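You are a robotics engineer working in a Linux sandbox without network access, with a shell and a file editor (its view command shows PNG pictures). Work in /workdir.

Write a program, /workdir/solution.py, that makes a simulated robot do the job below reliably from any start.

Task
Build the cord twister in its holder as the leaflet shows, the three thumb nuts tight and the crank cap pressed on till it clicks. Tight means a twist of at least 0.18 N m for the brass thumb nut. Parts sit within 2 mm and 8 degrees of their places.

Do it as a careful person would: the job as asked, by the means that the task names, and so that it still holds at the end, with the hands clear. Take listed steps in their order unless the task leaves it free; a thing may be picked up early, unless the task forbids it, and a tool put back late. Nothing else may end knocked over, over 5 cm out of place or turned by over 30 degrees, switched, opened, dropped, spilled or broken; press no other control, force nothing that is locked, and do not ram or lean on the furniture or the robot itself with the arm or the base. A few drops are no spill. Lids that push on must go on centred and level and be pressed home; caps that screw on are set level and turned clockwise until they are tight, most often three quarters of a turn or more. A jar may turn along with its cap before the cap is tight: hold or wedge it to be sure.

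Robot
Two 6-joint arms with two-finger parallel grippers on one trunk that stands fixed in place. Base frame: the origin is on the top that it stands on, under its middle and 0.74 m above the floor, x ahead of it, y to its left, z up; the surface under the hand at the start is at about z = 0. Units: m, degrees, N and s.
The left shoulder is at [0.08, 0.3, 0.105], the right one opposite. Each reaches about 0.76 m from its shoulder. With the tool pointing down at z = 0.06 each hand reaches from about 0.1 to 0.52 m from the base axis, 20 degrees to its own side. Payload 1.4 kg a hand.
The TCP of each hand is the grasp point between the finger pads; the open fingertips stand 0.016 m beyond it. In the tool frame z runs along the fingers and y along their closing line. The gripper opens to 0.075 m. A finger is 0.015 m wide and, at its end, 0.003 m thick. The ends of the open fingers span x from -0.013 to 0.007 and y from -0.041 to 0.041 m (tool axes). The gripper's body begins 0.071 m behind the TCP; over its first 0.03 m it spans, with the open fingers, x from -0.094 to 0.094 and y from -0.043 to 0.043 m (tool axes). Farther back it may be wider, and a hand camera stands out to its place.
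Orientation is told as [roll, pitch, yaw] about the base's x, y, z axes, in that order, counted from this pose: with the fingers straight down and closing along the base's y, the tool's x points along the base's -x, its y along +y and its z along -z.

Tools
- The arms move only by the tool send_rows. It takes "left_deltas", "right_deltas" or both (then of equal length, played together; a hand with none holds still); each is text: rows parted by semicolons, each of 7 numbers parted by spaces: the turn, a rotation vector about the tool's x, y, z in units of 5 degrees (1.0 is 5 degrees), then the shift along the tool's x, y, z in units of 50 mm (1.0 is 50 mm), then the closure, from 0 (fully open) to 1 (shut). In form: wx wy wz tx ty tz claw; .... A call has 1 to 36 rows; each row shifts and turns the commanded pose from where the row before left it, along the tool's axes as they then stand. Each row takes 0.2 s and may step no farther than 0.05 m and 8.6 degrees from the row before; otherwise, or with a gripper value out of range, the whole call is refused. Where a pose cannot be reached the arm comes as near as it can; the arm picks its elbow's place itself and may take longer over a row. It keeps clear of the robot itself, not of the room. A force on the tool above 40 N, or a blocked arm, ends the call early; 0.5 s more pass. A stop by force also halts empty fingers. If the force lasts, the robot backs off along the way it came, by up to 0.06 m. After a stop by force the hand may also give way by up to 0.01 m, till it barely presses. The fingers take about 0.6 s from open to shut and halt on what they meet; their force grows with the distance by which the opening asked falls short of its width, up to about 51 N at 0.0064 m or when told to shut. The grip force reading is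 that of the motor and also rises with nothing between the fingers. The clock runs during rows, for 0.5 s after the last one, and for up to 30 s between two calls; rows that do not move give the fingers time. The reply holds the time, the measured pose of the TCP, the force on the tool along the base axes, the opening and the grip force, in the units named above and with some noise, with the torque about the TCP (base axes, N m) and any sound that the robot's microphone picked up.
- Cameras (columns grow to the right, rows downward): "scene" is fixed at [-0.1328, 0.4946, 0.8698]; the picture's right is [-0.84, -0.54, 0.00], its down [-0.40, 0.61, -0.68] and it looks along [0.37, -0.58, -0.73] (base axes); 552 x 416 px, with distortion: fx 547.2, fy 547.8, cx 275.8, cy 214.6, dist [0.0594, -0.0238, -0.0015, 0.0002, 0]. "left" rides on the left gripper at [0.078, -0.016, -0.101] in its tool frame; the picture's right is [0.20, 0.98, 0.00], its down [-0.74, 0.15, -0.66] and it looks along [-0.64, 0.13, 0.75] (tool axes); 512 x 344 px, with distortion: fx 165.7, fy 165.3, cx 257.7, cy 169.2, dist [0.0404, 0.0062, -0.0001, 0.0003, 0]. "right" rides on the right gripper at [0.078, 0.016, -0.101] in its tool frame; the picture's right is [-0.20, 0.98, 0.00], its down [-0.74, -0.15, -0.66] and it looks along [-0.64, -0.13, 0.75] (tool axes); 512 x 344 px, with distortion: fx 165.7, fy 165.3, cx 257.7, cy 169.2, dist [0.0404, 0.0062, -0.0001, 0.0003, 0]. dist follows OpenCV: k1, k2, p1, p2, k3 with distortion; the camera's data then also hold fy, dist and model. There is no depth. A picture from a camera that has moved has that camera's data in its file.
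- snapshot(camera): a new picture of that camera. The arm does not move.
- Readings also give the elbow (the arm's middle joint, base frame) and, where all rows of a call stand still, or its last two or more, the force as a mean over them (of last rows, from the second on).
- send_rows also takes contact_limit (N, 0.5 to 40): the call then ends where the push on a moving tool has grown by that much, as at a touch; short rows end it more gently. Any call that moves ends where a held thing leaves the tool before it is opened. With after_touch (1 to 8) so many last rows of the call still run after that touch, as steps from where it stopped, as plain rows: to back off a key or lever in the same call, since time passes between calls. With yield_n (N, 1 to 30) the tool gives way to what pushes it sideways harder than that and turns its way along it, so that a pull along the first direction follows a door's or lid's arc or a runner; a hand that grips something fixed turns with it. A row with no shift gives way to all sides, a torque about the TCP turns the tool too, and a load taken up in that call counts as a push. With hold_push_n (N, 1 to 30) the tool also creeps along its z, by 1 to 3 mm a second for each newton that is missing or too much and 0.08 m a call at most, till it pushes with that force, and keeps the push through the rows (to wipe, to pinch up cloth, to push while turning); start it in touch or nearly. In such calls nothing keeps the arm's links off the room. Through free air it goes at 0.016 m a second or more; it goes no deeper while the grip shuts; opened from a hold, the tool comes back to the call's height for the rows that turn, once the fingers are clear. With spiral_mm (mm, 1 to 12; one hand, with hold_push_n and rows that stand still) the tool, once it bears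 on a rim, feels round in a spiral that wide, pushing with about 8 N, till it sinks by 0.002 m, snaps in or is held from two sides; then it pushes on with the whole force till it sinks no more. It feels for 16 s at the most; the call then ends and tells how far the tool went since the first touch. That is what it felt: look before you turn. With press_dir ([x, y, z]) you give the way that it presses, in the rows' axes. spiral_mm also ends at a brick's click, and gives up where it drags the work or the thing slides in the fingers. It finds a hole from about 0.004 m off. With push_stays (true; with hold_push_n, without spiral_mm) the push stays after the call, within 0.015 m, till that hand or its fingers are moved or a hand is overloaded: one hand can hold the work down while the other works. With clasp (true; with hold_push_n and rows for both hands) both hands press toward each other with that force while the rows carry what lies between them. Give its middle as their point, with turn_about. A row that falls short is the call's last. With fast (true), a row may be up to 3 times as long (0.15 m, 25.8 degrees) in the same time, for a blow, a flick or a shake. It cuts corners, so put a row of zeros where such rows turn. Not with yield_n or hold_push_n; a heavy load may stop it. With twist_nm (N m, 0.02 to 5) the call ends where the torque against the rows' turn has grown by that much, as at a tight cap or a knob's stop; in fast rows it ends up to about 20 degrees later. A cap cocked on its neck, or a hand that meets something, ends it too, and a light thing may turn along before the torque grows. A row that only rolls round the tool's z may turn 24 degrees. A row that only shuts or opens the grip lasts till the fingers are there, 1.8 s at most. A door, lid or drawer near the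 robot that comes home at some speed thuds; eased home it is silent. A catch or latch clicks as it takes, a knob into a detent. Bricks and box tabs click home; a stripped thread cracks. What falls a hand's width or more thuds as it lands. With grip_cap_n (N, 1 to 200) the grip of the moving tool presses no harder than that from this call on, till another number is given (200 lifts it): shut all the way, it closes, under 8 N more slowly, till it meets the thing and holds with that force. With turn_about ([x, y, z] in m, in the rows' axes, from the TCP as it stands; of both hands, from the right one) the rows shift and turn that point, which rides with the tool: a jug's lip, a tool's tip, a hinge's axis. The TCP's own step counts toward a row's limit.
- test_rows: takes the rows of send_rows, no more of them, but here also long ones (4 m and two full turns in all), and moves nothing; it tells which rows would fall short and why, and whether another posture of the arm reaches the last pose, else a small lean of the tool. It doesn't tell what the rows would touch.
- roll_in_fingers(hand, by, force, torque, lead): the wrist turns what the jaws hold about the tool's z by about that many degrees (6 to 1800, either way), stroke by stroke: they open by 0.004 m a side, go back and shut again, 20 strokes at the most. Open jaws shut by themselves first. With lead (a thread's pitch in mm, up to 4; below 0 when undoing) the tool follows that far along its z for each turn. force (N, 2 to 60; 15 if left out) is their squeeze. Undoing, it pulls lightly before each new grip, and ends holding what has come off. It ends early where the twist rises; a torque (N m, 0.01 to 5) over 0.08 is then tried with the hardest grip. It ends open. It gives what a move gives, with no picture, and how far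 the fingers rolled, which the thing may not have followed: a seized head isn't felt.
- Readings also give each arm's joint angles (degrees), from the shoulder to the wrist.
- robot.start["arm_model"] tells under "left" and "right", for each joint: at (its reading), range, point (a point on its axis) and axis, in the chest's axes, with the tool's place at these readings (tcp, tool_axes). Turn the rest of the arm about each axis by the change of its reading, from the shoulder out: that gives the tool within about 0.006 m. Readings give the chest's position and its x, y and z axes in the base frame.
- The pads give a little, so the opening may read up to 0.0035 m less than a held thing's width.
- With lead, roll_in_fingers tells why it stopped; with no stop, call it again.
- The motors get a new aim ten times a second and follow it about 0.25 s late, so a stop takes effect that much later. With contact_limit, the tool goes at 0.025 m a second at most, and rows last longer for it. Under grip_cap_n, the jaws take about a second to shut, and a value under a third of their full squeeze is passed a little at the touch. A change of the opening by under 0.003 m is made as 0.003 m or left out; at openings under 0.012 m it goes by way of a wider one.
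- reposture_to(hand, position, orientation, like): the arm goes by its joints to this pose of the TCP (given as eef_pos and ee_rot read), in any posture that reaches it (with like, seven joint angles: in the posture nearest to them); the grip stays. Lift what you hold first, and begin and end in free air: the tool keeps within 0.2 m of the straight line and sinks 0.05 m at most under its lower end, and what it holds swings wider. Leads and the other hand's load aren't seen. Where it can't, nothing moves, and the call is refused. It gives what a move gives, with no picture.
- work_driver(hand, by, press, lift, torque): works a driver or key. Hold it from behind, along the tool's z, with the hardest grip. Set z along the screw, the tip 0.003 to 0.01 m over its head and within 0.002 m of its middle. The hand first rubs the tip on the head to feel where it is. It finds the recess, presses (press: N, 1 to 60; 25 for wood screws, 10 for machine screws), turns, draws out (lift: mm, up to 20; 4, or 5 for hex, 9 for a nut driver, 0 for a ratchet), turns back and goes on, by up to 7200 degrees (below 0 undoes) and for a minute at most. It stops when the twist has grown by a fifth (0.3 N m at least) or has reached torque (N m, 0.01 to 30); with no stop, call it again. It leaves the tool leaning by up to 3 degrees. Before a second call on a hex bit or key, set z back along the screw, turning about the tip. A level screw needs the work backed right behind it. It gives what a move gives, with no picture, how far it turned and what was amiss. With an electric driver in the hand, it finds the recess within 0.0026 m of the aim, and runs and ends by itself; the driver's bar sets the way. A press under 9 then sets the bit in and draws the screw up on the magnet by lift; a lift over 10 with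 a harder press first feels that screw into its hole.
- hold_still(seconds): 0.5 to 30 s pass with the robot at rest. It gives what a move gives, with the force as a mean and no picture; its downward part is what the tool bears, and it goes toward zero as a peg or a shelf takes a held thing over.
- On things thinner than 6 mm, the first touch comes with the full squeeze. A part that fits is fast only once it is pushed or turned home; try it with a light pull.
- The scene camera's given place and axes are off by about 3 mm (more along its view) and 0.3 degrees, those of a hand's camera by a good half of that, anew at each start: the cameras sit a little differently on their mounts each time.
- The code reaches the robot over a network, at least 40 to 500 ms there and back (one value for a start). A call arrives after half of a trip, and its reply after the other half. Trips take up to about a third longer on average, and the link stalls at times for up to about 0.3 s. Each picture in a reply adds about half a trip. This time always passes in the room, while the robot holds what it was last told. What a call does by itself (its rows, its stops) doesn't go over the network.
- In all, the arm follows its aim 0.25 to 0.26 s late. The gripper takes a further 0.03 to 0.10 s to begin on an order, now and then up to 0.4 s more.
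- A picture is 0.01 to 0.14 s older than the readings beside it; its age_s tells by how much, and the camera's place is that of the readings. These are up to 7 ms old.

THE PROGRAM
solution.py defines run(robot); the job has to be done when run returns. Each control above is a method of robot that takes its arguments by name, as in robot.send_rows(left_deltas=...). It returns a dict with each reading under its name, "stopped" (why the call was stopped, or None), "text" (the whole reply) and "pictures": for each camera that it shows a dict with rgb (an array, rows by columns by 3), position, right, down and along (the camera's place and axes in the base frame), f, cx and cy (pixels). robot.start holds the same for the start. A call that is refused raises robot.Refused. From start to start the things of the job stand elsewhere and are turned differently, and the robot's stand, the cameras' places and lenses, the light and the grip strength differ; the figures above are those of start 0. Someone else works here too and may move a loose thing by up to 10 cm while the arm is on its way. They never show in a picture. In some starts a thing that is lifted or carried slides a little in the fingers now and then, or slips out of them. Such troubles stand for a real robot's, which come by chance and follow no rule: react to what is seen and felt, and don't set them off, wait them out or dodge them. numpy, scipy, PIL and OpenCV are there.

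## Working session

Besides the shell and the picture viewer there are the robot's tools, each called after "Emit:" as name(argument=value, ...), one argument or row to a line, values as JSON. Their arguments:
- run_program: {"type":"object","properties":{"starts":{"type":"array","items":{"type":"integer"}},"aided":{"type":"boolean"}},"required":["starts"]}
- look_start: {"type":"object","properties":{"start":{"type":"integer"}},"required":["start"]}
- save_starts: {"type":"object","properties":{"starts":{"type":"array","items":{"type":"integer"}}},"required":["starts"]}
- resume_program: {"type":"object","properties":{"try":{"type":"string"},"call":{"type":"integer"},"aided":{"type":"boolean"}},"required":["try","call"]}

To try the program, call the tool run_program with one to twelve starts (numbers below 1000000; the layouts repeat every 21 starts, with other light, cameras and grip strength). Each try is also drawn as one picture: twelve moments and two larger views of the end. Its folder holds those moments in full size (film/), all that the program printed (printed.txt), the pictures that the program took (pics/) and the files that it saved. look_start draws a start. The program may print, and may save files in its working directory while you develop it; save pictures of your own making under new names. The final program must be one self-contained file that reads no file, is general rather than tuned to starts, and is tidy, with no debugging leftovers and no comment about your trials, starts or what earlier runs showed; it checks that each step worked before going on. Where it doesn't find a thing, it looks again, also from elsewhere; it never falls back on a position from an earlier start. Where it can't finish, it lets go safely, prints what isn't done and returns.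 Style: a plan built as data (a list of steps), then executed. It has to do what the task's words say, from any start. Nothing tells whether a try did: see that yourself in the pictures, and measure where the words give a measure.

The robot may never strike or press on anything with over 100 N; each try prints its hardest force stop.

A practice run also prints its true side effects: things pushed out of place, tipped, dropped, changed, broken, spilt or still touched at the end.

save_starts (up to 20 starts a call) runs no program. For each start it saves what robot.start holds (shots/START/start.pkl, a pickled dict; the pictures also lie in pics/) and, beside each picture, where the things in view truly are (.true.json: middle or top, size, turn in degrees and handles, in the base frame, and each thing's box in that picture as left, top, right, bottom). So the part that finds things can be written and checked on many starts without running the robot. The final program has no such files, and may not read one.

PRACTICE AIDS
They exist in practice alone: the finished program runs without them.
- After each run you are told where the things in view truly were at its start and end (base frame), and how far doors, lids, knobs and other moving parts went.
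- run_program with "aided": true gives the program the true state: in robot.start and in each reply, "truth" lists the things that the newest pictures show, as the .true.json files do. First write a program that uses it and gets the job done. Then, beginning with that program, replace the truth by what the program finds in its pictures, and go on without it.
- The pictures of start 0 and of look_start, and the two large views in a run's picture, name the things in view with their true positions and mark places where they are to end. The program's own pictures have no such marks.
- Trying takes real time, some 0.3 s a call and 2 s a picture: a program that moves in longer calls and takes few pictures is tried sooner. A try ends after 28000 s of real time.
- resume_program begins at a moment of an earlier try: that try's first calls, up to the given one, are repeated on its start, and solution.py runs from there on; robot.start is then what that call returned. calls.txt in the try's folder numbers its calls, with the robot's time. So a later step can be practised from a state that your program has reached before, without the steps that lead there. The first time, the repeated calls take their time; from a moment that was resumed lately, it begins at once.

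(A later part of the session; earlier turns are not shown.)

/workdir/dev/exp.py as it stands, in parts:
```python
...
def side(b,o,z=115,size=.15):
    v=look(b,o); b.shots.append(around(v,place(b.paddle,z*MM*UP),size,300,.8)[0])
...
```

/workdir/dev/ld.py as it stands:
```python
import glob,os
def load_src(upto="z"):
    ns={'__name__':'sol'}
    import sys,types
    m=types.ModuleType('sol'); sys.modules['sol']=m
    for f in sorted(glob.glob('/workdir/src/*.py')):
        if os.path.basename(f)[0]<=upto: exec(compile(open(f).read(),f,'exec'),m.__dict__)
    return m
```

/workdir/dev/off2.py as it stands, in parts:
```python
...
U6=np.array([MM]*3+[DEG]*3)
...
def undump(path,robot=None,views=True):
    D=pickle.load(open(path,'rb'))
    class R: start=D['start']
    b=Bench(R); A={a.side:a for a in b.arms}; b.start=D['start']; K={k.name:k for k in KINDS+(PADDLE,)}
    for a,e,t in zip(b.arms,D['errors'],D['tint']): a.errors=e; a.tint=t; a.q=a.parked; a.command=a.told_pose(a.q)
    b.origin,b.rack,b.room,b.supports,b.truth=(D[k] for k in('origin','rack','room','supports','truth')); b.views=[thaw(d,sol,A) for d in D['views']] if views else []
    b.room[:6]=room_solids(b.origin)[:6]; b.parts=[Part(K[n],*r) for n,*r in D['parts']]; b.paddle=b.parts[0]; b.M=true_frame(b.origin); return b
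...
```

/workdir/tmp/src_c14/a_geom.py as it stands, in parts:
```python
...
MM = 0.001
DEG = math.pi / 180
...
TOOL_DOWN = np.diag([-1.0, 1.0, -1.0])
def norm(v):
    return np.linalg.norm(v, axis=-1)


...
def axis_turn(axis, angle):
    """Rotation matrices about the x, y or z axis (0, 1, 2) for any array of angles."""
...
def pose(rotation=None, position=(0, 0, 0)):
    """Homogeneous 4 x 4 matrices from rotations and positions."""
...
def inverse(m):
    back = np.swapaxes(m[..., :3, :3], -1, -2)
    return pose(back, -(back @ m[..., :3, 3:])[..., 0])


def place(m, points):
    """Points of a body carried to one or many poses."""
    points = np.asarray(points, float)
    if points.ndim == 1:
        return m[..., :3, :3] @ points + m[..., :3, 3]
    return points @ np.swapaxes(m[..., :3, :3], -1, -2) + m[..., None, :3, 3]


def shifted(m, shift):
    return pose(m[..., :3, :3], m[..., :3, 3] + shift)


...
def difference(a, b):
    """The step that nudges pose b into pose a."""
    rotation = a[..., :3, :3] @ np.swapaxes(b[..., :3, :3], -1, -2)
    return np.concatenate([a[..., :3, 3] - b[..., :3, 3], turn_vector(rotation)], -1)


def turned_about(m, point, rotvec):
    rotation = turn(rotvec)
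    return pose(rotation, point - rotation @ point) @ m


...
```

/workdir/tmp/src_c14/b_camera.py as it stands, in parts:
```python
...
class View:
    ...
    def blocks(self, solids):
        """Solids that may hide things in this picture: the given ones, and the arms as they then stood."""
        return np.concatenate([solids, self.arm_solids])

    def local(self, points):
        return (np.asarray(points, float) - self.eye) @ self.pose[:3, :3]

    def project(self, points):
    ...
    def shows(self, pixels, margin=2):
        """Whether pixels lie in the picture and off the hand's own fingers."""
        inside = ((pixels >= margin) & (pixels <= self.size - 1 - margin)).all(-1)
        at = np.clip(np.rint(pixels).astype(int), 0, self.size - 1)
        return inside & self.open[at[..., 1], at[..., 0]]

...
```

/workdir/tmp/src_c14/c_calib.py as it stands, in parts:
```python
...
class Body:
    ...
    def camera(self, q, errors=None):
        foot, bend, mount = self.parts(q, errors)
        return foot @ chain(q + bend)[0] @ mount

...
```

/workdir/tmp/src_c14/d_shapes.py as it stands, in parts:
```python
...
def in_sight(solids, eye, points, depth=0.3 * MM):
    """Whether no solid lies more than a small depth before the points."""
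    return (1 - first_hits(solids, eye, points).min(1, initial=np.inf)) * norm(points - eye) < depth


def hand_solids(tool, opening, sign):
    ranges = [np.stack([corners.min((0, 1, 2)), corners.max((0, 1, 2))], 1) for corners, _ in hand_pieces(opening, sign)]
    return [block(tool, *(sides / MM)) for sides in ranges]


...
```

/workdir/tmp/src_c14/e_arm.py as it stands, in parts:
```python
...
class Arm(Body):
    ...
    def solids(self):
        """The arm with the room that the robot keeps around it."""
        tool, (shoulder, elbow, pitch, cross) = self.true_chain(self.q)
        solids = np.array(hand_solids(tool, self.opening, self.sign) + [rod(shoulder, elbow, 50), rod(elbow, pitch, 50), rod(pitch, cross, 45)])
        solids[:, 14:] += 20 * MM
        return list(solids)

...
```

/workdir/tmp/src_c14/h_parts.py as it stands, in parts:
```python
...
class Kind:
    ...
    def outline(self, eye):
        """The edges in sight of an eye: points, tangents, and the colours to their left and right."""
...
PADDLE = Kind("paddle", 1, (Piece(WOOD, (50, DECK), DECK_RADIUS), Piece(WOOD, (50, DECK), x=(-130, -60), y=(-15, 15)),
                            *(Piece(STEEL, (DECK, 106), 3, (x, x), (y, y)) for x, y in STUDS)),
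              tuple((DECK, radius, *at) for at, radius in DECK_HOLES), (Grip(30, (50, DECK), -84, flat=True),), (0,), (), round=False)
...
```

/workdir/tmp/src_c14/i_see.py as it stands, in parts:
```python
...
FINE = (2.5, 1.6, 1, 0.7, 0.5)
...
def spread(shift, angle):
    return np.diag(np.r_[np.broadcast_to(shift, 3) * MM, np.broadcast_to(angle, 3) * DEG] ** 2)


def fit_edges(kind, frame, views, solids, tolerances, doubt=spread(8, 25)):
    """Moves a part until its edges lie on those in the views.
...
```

```bash
cd /workdir; cat > tmp/t155.py <<'E'
import sys;sys.path.insert(0,'/workdir/dev')
from off2 import *
rng=np.random.default_rng(0); C=pose(position=(-.02,0,.055))
for n in sys.argv[1].split(','):
    b=undump('/workdir/tmp/bench_%s.pkl'%n); T=b.origin
    for holder in b.arms:
        tool=T@pose(axis_turn(1,7.5*DEG*0)@TOOL_DOWN,(-.084,0,.061)); H=np.array(hand_solids(tool,.03,holder.sign)); S=b.solids(b.paddle); V=[]
        for v in b.views:
            if v.arm is holder: continue
            v.pose=v.arm.camera(v.q); v.arm_solids=H; P=place(T,PADDLE.outline(place(inverse(T),v.eye))[0])
            share=(v.shows(v.project(P))&(v.local(P)[:,2]>.03)&in_sight(v.blocks(S),v.eye,P,1.5*MM)).mean(); d=norm(v.eye-place(T,(0,0,.059)))
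            if share>.3 and d<.32: V.append((abs(d-.18),share,v))
        V=sorted(V,key=lambda x:x[0])[:3]; out=[]
        if len(V)<2: continue
        for droop in (0,8,17):
            F=shifted(turned_about(T,tool[:3,3],-droop*DEG*T[:3,1]),rng.normal(0,(5,1.5,5))*MM*(droop>0))
            R=[fit_edges(PADDLE,turned_about(F,tool[:3,3],d*DEG*F[:3,1]),[v[2] for v in V],S,(6,6,4)+FINE,spread(8,6)) for d in (-5,0,5,10,15,20)]
            G,e,_=max(R,key=lambda r:r[1]); out.append('%.2f/%.2f %s'%(e,min(r[1] for r in R),np.round(difference(T@C,G@C)/U6,1)))
        print(n,holder.side[0],[int(100*v[1]) for v in V],*out)
E
python3 tmp/t155.py 42,43,44,45,25 & python3 tmp/t155.py 47,27,49,39,41 > tmp/o2; wait; cat tmp/o2
```

```text
42 r [45, 57, 47] 0.44/0.18 [ 0.4  0.2  0.3  0.1 -0.2  0. ] 0.44/0.20 [ 0.4  0.2  0.3  0.1 -0.2  0. ] 0.44/0.19 [ 0.3  0.2  0.3  0.1 -0.2  0. ]
42 l [54, 53, 54] 0.43/0.23 [ 0.2  0.5 -0.1 -0.  -0.2  0. ] 0.36/0.21 [ 1.8 -0.3  1.2 -0.  -0.4 -0.1] 0.43/0.18 [ 0.3  0.4  0.  -0.1 -0.2  0. ]
43 r [48, 37, 52] 0.39/0.21 [-0.1 -0.4  0.6  0.6 -0.3  0.1] 0.39/0.23 [-0.1 -0.4  0.6  0.6 -0.3  0.1] 0.39/0.21 [-0.1 -0.4  0.6  0.6 -0.3  0.1]
43 l [66, 33, 51] 0.41/0.21 [ 0.1 -0.  -0.   0.  -0.3  0.3] 0.41/0.24 [ 0.1 -0.  -0.   0.  -0.3  0.3] 0.41/0.21 [ 0.1 -0.  -0.   0.  -0.3  0.3]
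44 r [57, 30, 54] 0.42/0.19 [-0.2 -0.3 -0.2  0.5 -0.7 -0.1] 0.42/0.23 [-0.2 -0.3 -0.2  0.4 -0.6 -0.1] 0.42/0.22 [-0.2 -0.3 -0.2  0.5 -0.6 -0.1]
44 l [33, 46, 50] 0.36/0.21 [ 0.   0.2  0.1 -0.2 -0.1  0.1] 0.30/0.22 [-0.7 -0.3 -0.2  0.2 -2.7  0.3] 0.36/0.20 [ 0.   0.2  0.1 -0.1 -0.1  0.1]
45 r [39, 55, 45] 0.42/0.17 [ 0.2 -0.2  0.3  0.3 -0.1  0. ] 0.42/0.19 [ 0.2 -0.1  0.3  0.3 -0.1  0. ] 0.42/0.19 [ 0.2 -0.2  0.3  0.3 -0.1  0. ]
45 l [55, 33, 52] 0.41/0.22 [ 0.1  0.4 -0.3  0.  -0.2 -0. ] 0.39/0.24 [ 0.2  0.4 -0.3  0.1 -0.7 -0.1] 0.41/0.19 [ 0.2  0.4 -0.3  0.1 -0.2 -0. ]
25 r [47, 58, 57] 0.45/0.24 [-0.   0.3  0.2  0.2 -0.4 -0.1] 0.45/0.20 [ 0.   0.3  0.3  0.3 -0.5 -0.1] 0.45/0.19 [-0.   0.3  0.2  0.2 -0.4 -0.1]
25 l [55, 62, 32] 0.44/0.21 [ 0.1  0.3 -0.  -0.4 -0.2  0.2] 0.44/0.21 [ 0.1  0.3  0.  -0.4 -0.2  0.2] 0.43/0.21 [ 0.1  0.2  0.  -0.4 -0.2  0.2]
47 r [50, 35, 56] 0.36/0.22 [-0.2  0.   0.7  0.1 -0.4 -0.2] 0.36/0.22 [-0.2  0.   0.7  0.1 -0.4 -0.2] 0.36/0.22 [-0.2 -0.   0.7  0.1 -0.4 -0.2]
47 l [34, 66, 51] 0.43/0.20 [ 0.3  0.2  0.  -0.  -0.3  0. ] 0.43/0.21 [ 0.3  0.2  0.1 -0.  -0.3  0. ] 0.43/0.21 [ 0.3  0.2  0.  -0.  -0.3  0. ]
27 r [57, 31, 53] 0.42/0.18 [-0.1 -0.2  0.3  0.3 -0.2  0. ] 0.42/0.23 [-0.1 -0.2  0.3  0.3 -0.2  0. ] 0.42/0.24 [-0.1 -0.2  0.3  0.3 -0.2  0. ]
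27 l [67, 33, 49] 0.43/0.20 [ 0.  -0.2 -0.2 -0.1 -0.3  0.2] 0.43/0.23 [ 0.  -0.2 -0.2 -0.1 -0.2  0.2] 0.43/0.21 [ 0.  -0.2 -0.2 -0.1 -0.3  0.2]
49 r [55, 33, 55] 0.44/0.24 [-0.2 -0.2  0.2  0.  -0.4  0. ] 0.38/0.22 [-0.6  0.5 -1.5  0.  -0.8  0.1] 0.44/0.20 [-0.2 -0.2  0.2  0.  -0.4  0. ]
49 l [33, 54, 48] 0.43/0.23 [ 0.1  0.1  0.1 -0.3 -0.2  0.2] 0.37/0.21 [-0.1 -0.  -0.2  0.5 -0.   0. ] 0.43/0.22 [ 0.1  0.1  0.1 -0.3 -0.2  0.2]
39 r [54, 39, 53] 0.44/0.20 [-0.1 -0.2  0.3  0.3 -0.3  0.1] 0.44/0.22 [-0.1 -0.1  0.4  0.4 -0.3  0.1] 0.44/0.20 [-0.1 -0.1  0.3  0.4 -0.3  0.1]
39 l [34, 45, 52] 0.40/0.22 [-0.1  0.3  0.  -0.2 -0.2  0.1] 0.33/0.22 [-0.4  0.1 -0.3  0.  -1.4  0.3] 0.38/0.21 [-0.1  0.1  0.  -0.4  0.2  0.2]
41 r [53, 34, 53] 0.40/0.18 [-0.   0.2  0.4  0.3 -0.4 -0. ] 0.40/0.20 [-0.   0.2  0.4  0.4 -0.4 -0. ] 0.40/0.20 [-0.   0.1  0.3  0.1 -0.4 -0. ]
41 l [45, 43] 0.39/0.23 [ 0.5 -0.1  0.2 -0.4  0.   0.1] 0.39/0.21 [ 0.5 -0.1  0.3 -0.4 -0.   0.1] 0.29/0.20 [-0.   0.5 -1.3 -0.4 -3.1  0.8]
```

```bash
cd /workdir; ls src dev; cat dev/build.sh; wc -l src/*.py; grep -n "measure_from_aside" -r src
```

```text
dev:
__pycache__
ba.py
build.sh
cam.py
dims.py
drops.py
ed.py
exp.py
fake.py
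fitm.py
full.py
har.py
k_plan_old.txt
kin.py
last.sh
ld.py
off.py
off2.py
pall.sh
rec.py
replay.py
show.py
x1.py
x2.py
x3.py

src:
a_geom.py
b_camera.py
c_calib.py
d_shapes.py
e_arm.py
g_paddle.py
h_parts.py
i_see.py
k_plan.py
m_bench.py
n_work.py
p_job.py
cd /workdir; cat src/*.py > solution.py; python -m pyflakes solution.py 2>/dev/null; python -c "import ast;ast.parse(open('/workdir/solution.py').read())"; wc solution.py
   194 src/a_geom.py
   134 src/b_camera.py
   200 src/c_calib.py
   151 src/d_shapes.py
   215 src/e_arm.py
    88 src/g_paddle.py
   158 src/h_parts.py
   326 src/i_see.py
   276 src/k_plan.py
   226 src/m_bench.py
   431 src/n_work.py
   421 src/p_job.py
  2820 total
src/n_work.py:126:    def measure_from_aside(self):
src/p_job.py:167:        self.lifted.measure_from_aside()
```

```bash
cd /workdir; cat src/p_job.py
```

```text
# ---------------------------------------------------------------- the job

@dataclass(frozen=True)
class Seat:
    """Where a part belongs (mm, in the holder's frame), how far over that it first meets its mate, and how it gets home."""

    kind: Kind
    at: tuple
    z: float
    mouth: float
    method: callable
    force: float = 2
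    yaws: tuple = tuple(range(0, 360, 15))
    headroom: float = 10
    sweep: float = 0

    @property
    def rise(self):
        return self.mouth + self.headroom

    def frames(self, origin):
        return origin @ pose(axis_turn(2, np.radians(self.yaws)), np.array([*self.at, self.z]) * MM)

    def has(self, part, origin):
        frames = self.frames(origin)
        if part.kind is self.kind and part.kind.either_way_up:
            part.frame = realigned(part.kind, frames[0], part.frame)
        steps = np.abs(difference(part.frame, frames))
        upright = tilt_of(part.frame) < 8 * DEG if part.kind.round else steps[:, 3:].max(1).min() < (2 if part.kind is PADDLE else 8) * DEG
        return part.kind is self.kind and steps[0, :3].max() < 3.5 * MM and upright


class Job(Bench):
    """The steps of the job. Each one checks its result, and may be begun again after a trouble."""

    def __init__(self, robot):
        super().__init__(robot)
        self.handling, self.lifted, self.pinion_phase, self.last_try = None, None, 0.0, (None, None)

    def begin(self, move):
        self.handling = Handling(self, move)
        return self.handling

    def recover(self):
        if self.handling:
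            self.handling.abandon()
        self.handling = None

    def find_parts(self):
        self.search(self.views)
        self.examine(KINDS)
        if self.missing():
            self.search(self.look_around(place(self.origin, (-0.04, 0, 0.03)), 0.15, (50, 75), *[(22, 45)] * 3))
            self.examine(KINDS)

    def find_the_rest(self):
        self.seek(KINDS)

    def examine(self, kinds):
        """Looks closely at the loose parts that were seen poorly or lie oddly, and around the places of those that are gone."""
        for _ in range(3):
            for part in self.loose():
                odd = np.abs(tilt_of(part.frame) / DEG - np.array(part.kind.rests)).min() > 6
                if part.kind in kinds and part in self.parts and not part.inspected and (odd or part.score < SURE or part.kind is CAP):
                    self.inspect(part)
            if not self.last_seen:
                break
            self.seek_near()

    def make_sure(self, kinds):
        """Sees to it that a loose part of each kind is known well, seeking it all over the table if need be."""
        self.examine(kinds)
        for _ in range(3):
            self.seek([kind for kind in kinds if not self.loose(kind)])
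            self.examine(kinds)

    def near_holder(self):
        return [part for part in self.loose() if norm((part.heart - self.origin[:3, 3])[:2]) < 0.12 + part.kind.size]

    def on_paddle(self, part):
        return norm((part.heart - self.origin[:3, 3])[:2]) < DECK_RADIUS * MM and part.heart[2] > 50 * MM

    def grasp_cost(self, part, *without, extra=(), arms=None):
        """How hard a part is to take, if some others were gone or some more solids were there."""
        things = [other.solids for other in self.parts if other is not part and other not in without]
        return Planner(self, part, np.array(sum(things, [*self.room, *self.supports, *extra])), arms).grasp_cost()

    def locate_paddle(self):
        """Finds the paddle anew after it has been let go, and notes whether it sits in its holder."""
        paddle = self.paddle
        views = self.look_around(paddle.heart, 0.16, (60, 88), (35, 60), (35, 60))
        guesses = paddle.frame, find_paddle(views, 9, 180)[0]
        fits = [fit_edges(PADDLE, guess, views, self.solids(paddle), (6, 4) + FINE, spread(6, 6)) for guess in guesses]
        paddle.frame = max(fits, key=lambda fit: fit[1])[0]
        step = np.abs(difference(paddle.frame, self.origin))
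        if norm(step[:2]) < 3.5 * MM and step[2] < 2 * MM and norm(step[3:5]) < 1.5 * DEG and step[5] < 4 * DEG:
            self.origin = paddle.frame = flat_pose(*paddle.frame[:2, 3], yaw_of(paddle.frame))
            paddle.seated = True

    def paddle_lift(self, arms=None):
        planner = Planner(self, self.paddle, arms=arms)
        return best_move(self.paddle, planner.takes, planner.holds(self.origin[None], PADDLE_SEAT.rise * MM))

    def take_paddle(self, arms=None):
        """Lifts the paddle by its handle, unless a hand holds it already."""
        if self.lifted:
            self.lifted.arm.set_jaws(0)
        if self.lifted and not self.lifted.holding:
            self.lifted.abandon()
            self.lifted = None
        if not self.lifted:
            if not self.paddle.seated:
                self.locate_paddle()
            self.paddle.confirmed, move = True, self.paddle_lift(arms) or self.paddle_lift()
            if not move:
                raise Trouble("the paddle cannot be lifted")
            self.begin(replace(move, way_up=PADDLE_SEAT.rise * MM * UP)).take()
            self.lifted, self.handling = self.handling, None

    def uncover(self, parts):
        """Has the paddle held aside by the hand that is less needed for some parts."""
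        def cost(arm):
            lift = self.paddle_lift([arm])
            return (lift.cost if lift else 99) + sum(self.grasp_cost(part, self.paddle, arms=[self.other(arm)]) for part in parts)

        self.take_paddle(None if self.lifted else [min(self.arms, key=cost)])
        self.lifted.hold_aside()

    def lift_paddle(self):
        """Takes the paddle aside if a part is trapped under it, or may be hidden there."""
        trapped = [part for part in self.near_holder() if self.grasp_cost(part) > max(6, 3 + self.grasp_cost(part, self.paddle))]
        if self.paddle.seated and not self.missing() and not trapped:
            return
        self.uncover(trapped)
        self.parts = [part for part in self.parts if part.score >= LIKELY or part not in self.near_holder()]
        views = self.look_around(place(self.origin, 20 * MM * UP), 0.17, (70, 88), *[(40, 70)] * 3)
        self.search(views)
        for part in self.near_holder():
            found, part.inspected = identify(part.kind.lead.colour, part.heart, views, self.solids(part)), False
            if found.score > SURE:
                self.parts.remove(part)
                self.admit(found)

    def clear_holder(self):
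        """Moves away the parts that could hardly be taken from beside the finished twister."""
        twister = [*PADDLE.solids(self.origin), post(self.origin, 66, (DECK, 106)), post(self.origin, 8, (DECK, 135))]
        for _ in range(14):
            self.make_sure({part.kind for part in self.near_holder()})
            costs = {part: (self.grasp_cost(part), self.grasp_cost(part, extra=twister)) for part in self.near_holder()}
            hemmed = [part for part, (now, later) in costs.items() if later > max(4, now + 1.5) or (later > 12 and self.lifted)]
            if not hemmed:
                break
            part = min(hemmed, key=lambda part: costs[part][0])
            if self.lifted and costs[part][0] > 12 > 4 + self.grasp_cost(part, self.paddle, arms=[self.lifted.arm]):
                self.replace_paddle()
                self.uncover([part])
            self.move_away(part)

    def replace_paddle(self):
        if self.paddle.seated:
            return
        self.take_paddle()
        self.lifted.withdraw(PADDLE_SEAT.rise)
        self.lifted.carry(PADDLE_SEAT.rise, False)
        self.lifted.measure_from_aside()
        self.lifted.slide_in(PADDLE_SEAT)
        self.lifted.release()
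        self.lifted = None
        self.locate_paddle()
        if not self.paddle.seated:
            raise Trouble("the paddle does not sit in its holder")

    def relay(self, move):
        self.begin(move).take()
        self.handling.lay_down()
        self.handling, move.part.relays = None, move.part.relays + 1

    def move_away(self, part):
        move = Planner(self, part).towards(next(seat for seat in SEATS if seat.kind is part.kind), False)[0]
        if move:
            self.relay(move)
        else:
            self.shove(part)

    def shove(self, part):
        push = Planner(self, part).shove()
        if not push:
            raise Trouble(f"a {part.kind.name} cannot be reached where it lies")
        arm, (above, start, end, away), shift = push
        self.park(arm)
        arm.set_jaws(0)
        self.go(arm, arm.joints(above))
        part.score, part.inspected, part.confirmed = LIKELY, False, False
        try:
            arm.settle(start, 1.5 * MM)
            arm.glide(end, 4 * MM)
            part.frame = shifted(part.frame, shift)
        finally:
            arm.glide(shifted(arm.tool, away[:3, 3] - end[:3, 3]))

    def make_room(self, part):
        """Takes away a neighbour that hems a part in, or else pushes the part itself."""
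        for other in self.loose():
            near = other is not part and norm(other.heart - part.heart) < part.kind.size + other.kind.size + 50 * MM
            if near and self.grasp_cost(part, other) < min(8, self.grasp_cost(part) - 3) and self.grasp_cost(other) < 8:
                return self.move_away(other)
        self.shove(part)

    def may_be_home(self, kind):
        return kind is not CAP or any(arm.clicked for arm in self.arms)

    def seen_at(self, part, goal):
        """Looks from several sides whether a part is at a place on the paddle."""
        kind, views, solids = part.kind, [], self.solids(part)
        for elevations in ((50, 80), (28, 50), (28, 60)):
            views += self.look_at(place(goal, kind.heart), 0.09 + 1.2 * kind.size, elevations, views, part=part)
        for view in views:
            register(view, self.origin, [], np.r_[solids, kind.solids(goal)])
        frame, edges, _ = fit_edges(kind, goal, views, solids, FINE, spread((1, 1, 3), 2))
        overlap = colour_overlap(kind, frame[None], views, solids)[0]
        return overlap > PRESENT and (edges + overlap) / 2 > LIKELY and np.abs(frame - goal)[:3, 3].max() < 3.5 * MM

    def filled(self, seat):
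        """Whether a part has got into its seat in spite of a trouble; notes it if so."""
        (tried, goal), self.last_try = self.last_try, (None, None)
        if tried is not seat or not self.may_be_home(seat.kind):
            return False
        kind, heart = seat.kind, place(goal, seat.kind.heart)
        part = min(self.loose(kind), key=lambda part: norm(part.heart - heart), default=None)
        if not part or norm(part.heart - heart) > kind.size:
            part = Part(kind, goal)
        if not self.seen_at(part, goal):
            return False
        part.frame, part.score, part.seated = goal, 1, True
        if part not in self.parts:
            self.admit(part)
        return True

    def fit(self, seat):
        """Brings a loose part of the right kind into a seat, by way of the table if it has to be turned over."""
        if self.filled(seat):
            return
        for _ in range(6):
            self.make_sure([seat.kind])
            parts = sorted(self.loose(seat.kind), key=lambda part: (part.score < LIKELY or not self.on_paddle(part), -part.score))
            if not parts:
                raise Unfinished(f"a {seat.kind.name} was not found")
            for part in parts:
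                if self.may_be_home(seat.kind) and seat.has(part, self.origin):
                    part.frame = min(seat.frames(self.origin), key=lambda frame: norm(difference(frame, part.frame)))
                    part.score, part.seated = 1, True
                    return
            plans = (Planner(self, part).towards(seat) for part in parts)
            move, direct = next((plan for plan in plans if plan[0]), (None, False))
            if not move:
                self.make_room(parts[0])
            elif direct:
                self.begin(move).take()
                return self.bring_home(seat)
            else:
                self.relay(move)
        raise Trouble(f"no good hold was found for a {seat.kind.name}")

    def bring_home(self, seat):
        handling = self.handling
        self.last_try = seat, handling.goal
        for tries_left in (1, 0):
            try:
                handling.carry(seat.rise)
                seat.method(handling, seat)
                break
            except Stuck:
                if not tries_left:
                    raise
                handling.withdraw(seat.rise)
        handling.release()
        handling.confirm()
        self.handling = None

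    def recheck(self, seat):
        """Makes sure that a fitted part is in its seat before more is built on it, and fits it anew if it is not."""
        part = next((part for part in self.parts if part.seated and seat.has(part, self.origin)), None)
        if not part:
            self.fit(seat)
        elif not any(self.seen_at(part, part.frame) for _ in range(2)):
            part.score, part.seated, part.inspected, part.confirmed = LIKELY, False, False, False
            raise Trouble(f"a {part.kind.name} is not in its seat")

    def align_pinions(self):
        """Turns the pinions till their teeth stand alike, so that the drive gear can mesh with all three."""
        pinions = [part for part in self.parts if part.kind is PINION]
        for _ in range(6):
            views = self.look_at(place(self.origin, 77 * MM * UP), 0.12, (78, 90))
            for view in views:
                register(view, self.origin, [], self.solids())
            if not views:
                continue
            phases = np.array([tooth_phase(PINION, pose(self.origin[:3, :3], part.frame[:3, 3]), views, self.solids(part))[0] for part in pinions])
            middle = min(phases, key=lambda phase: np.abs(wrap(phases - phase, 30 * DEG)).sum())
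            offsets = wrap(phases - middle, 30 * DEG)
            if np.ptp(offsets) < 7 * DEG:
                self.pinion_phase = middle + (offsets.max() + offsets.min()) / 2
                return
            worst = np.abs(offsets).argmax()
            self.spin(pinions[worst], np.delete(offsets, worst).mean() - offsets[worst])
        raise Trouble("the pinions' teeth could not be aligned")

    def spin(self, part, angle):
        planner = Planner(self, part)
        for holds in planner.takes:
            holds.costs += awkwardness(holds.arm, holds.frames @ flat_pose(0, 0, 1.5 * angle) @ holds.hands[:, None])
            holds.costs[holds.grips != part.kind.grips[1]] = np.inf
        move = planner.pick_up()
        if not move:
            raise Trouble(f"a {part.kind.name} cannot be turned")
        handling = self.begin(move)
        handling.grasp()
        first = handling.spin
        handling.sweep(0, angle, 0)
        handling.sweep(angle, 2 * angle + first - handling.spin, 0)
        handling.release()
        self.handling = None

    def fit_drive(self, seat):
        if self.filled(seat):
            return
        self.make_sure([DRIVE])
        if not any(self.on_paddle(part) for part in self.loose(DRIVE)):
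            self.align_pinions()
        self.fit(seat)

    def tighten(self, seat):
        frame = seat.frames(self.origin)[0]
        part = min((part for part in self.parts if part.kind is NUT), key=lambda part: norm(part.heart - frame[:3, 3]))
        part.frame = frame
        move, stroke = max((widest_stroke(arm, part, self.solids(part)) for arm in self.arms), key=lambda choice: choice[1])
        if stroke < 60 * DEG:
            raise Unfinished("there is no room to turn a thumb nut")
        self.begin(move).screw_down(stroke)
        self.handling.confirm()
        self.handling = None

    def stand_clear(self):
        for arm in self.arms:
            self.park(arm)

    def give_up(self):
        """Puts down what the hands hold and takes them away, as far as that can be done."""
        for action in (self.recover, self.recover, *[self.replace_paddle] * bool(self.lifted), self.stand_clear):
            with contextlib.suppress(Trouble, Unfinished, ValueError):
                action()


@dataclass(frozen=True)
class Step:
    name: str
    action: callable
    seat: Seat = None


def thrice(*steps):
    """The steps, each given as name, action and three seats, for one seat after the other."""
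    return [Step(name.format(k + 1), action, seats[k]) for k in range(3) for name, action, seats in steps]


PADDLE_SEAT = Seat(PADDLE, (0, 0), 0, 9, Handling.slide_in, yaws=(0,), headroom=16)
BUSH_SEATS = [Seat(BUSH, tuple(at), 51, 8, Handling.slip_in, force=8) for at in BUSH_HOLES]
PINION_SEATS = [Seat(PINION, tuple(at), 31.5, 36, Handling.slip_in, yaws=tuple(range(0, 360, 30))) for at in BUSH_HOLES]
DRIVE_SEAT = Seat(DRIVE, (0, 0), 51, 9, Handling.mesh_in, force=3, headroom=23)
SPACER_SEATS = [Seat(SPACER, tuple(at), DECK, 47, Handling.slip_in) for at in STUDS]
COVER_SEAT = Seat(COVER, (0, 0), 87, 44, Handling.steer_down, force=3, yaws=(0, 120, 240), headroom=12)
NUT_STARTS = [Seat(NUT, tuple(at), 97.5, 8.5, Handling.slip_in) for at in STUDS]
NUT_SEATS = [replace(seat, z=92) for seat in NUT_STARTS]
CRANK_SEAT = Seat(CRANK, (0, 0), 110, 21, Handling.turn_in, force=4, yaws=(-90,), headroom=12, sweep=100)
CAP_SEAT = Seat(CAP, (0, 0), 122, 9, Handling.click_on)
SEATS = (*BUSH_SEATS, *PINION_SEATS, DRIVE_SEAT, *SPACER_SEATS, COVER_SEAT, *NUT_STARTS, CRANK_SEAT, CAP_SEAT)

PLAN = (
    Step("survey the table", Job.survey),
    Step("find the parts", Job.find_parts),
    Step("lift the paddle off parts under it", Job.lift_paddle),
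    Step("clear the holder", Job.clear_holder),
    Step("paddle in its holder", Job.replace_paddle),
    Step("find the other parts", Job.find_the_rest),
    *thrice(("bush {}", Job.fit, BUSH_SEATS)),
    *thrice(("check bush {}", Job.recheck, BUSH_SEATS), ("pinion {}", Job.fit, PINION_SEATS)),
    Step("drive gear", Job.fit_drive, DRIVE_SEAT),
    *thrice(("spacer {}", Job.fit, SPACER_SEATS)),
    *thrice(("check spacer {}", Job.recheck, SPACER_SEATS)),
    Step("cover", Job.fit, COVER_SEAT),
    *thrice(("thumb nut {} on its stud", Job.fit, NUT_STARTS)),
    *thrice(("check thumb nut {}", Job.recheck, NUT_STARTS), ("thumb nut {} tight", Job.tighten, NUT_SEATS)),
    Step("crank", Job.fit, CRANK_SEAT),
    Step("crank cap", Job.fit, CAP_SEAT),
    Step("hands clear", Job.stand_clear),
)
TRIES = 12


def carry_out(job, step):
    for _ in range(TRIES):
        try:
            job.recover()
            return step.action(job, step.seat) if step.seat else step.action(job)
        except (Trouble, ValueError) as trouble:
            print(f"{step.name}: {trouble}")
    raise Unfinished("it went wrong too often")


def run(robot):
    job = Job(robot)
    for done, step in enumerate(PLAN):
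        try:
            carry_out(job, step)
        except Unfinished as reason:
            job.give_up()
            print(f"Stopped at '{step.name}': {reason}. Not done: " + ", ".join(left.name for left in PLAN[done:-1]) + ".")
            return
    print("The cord twister is built.")
```

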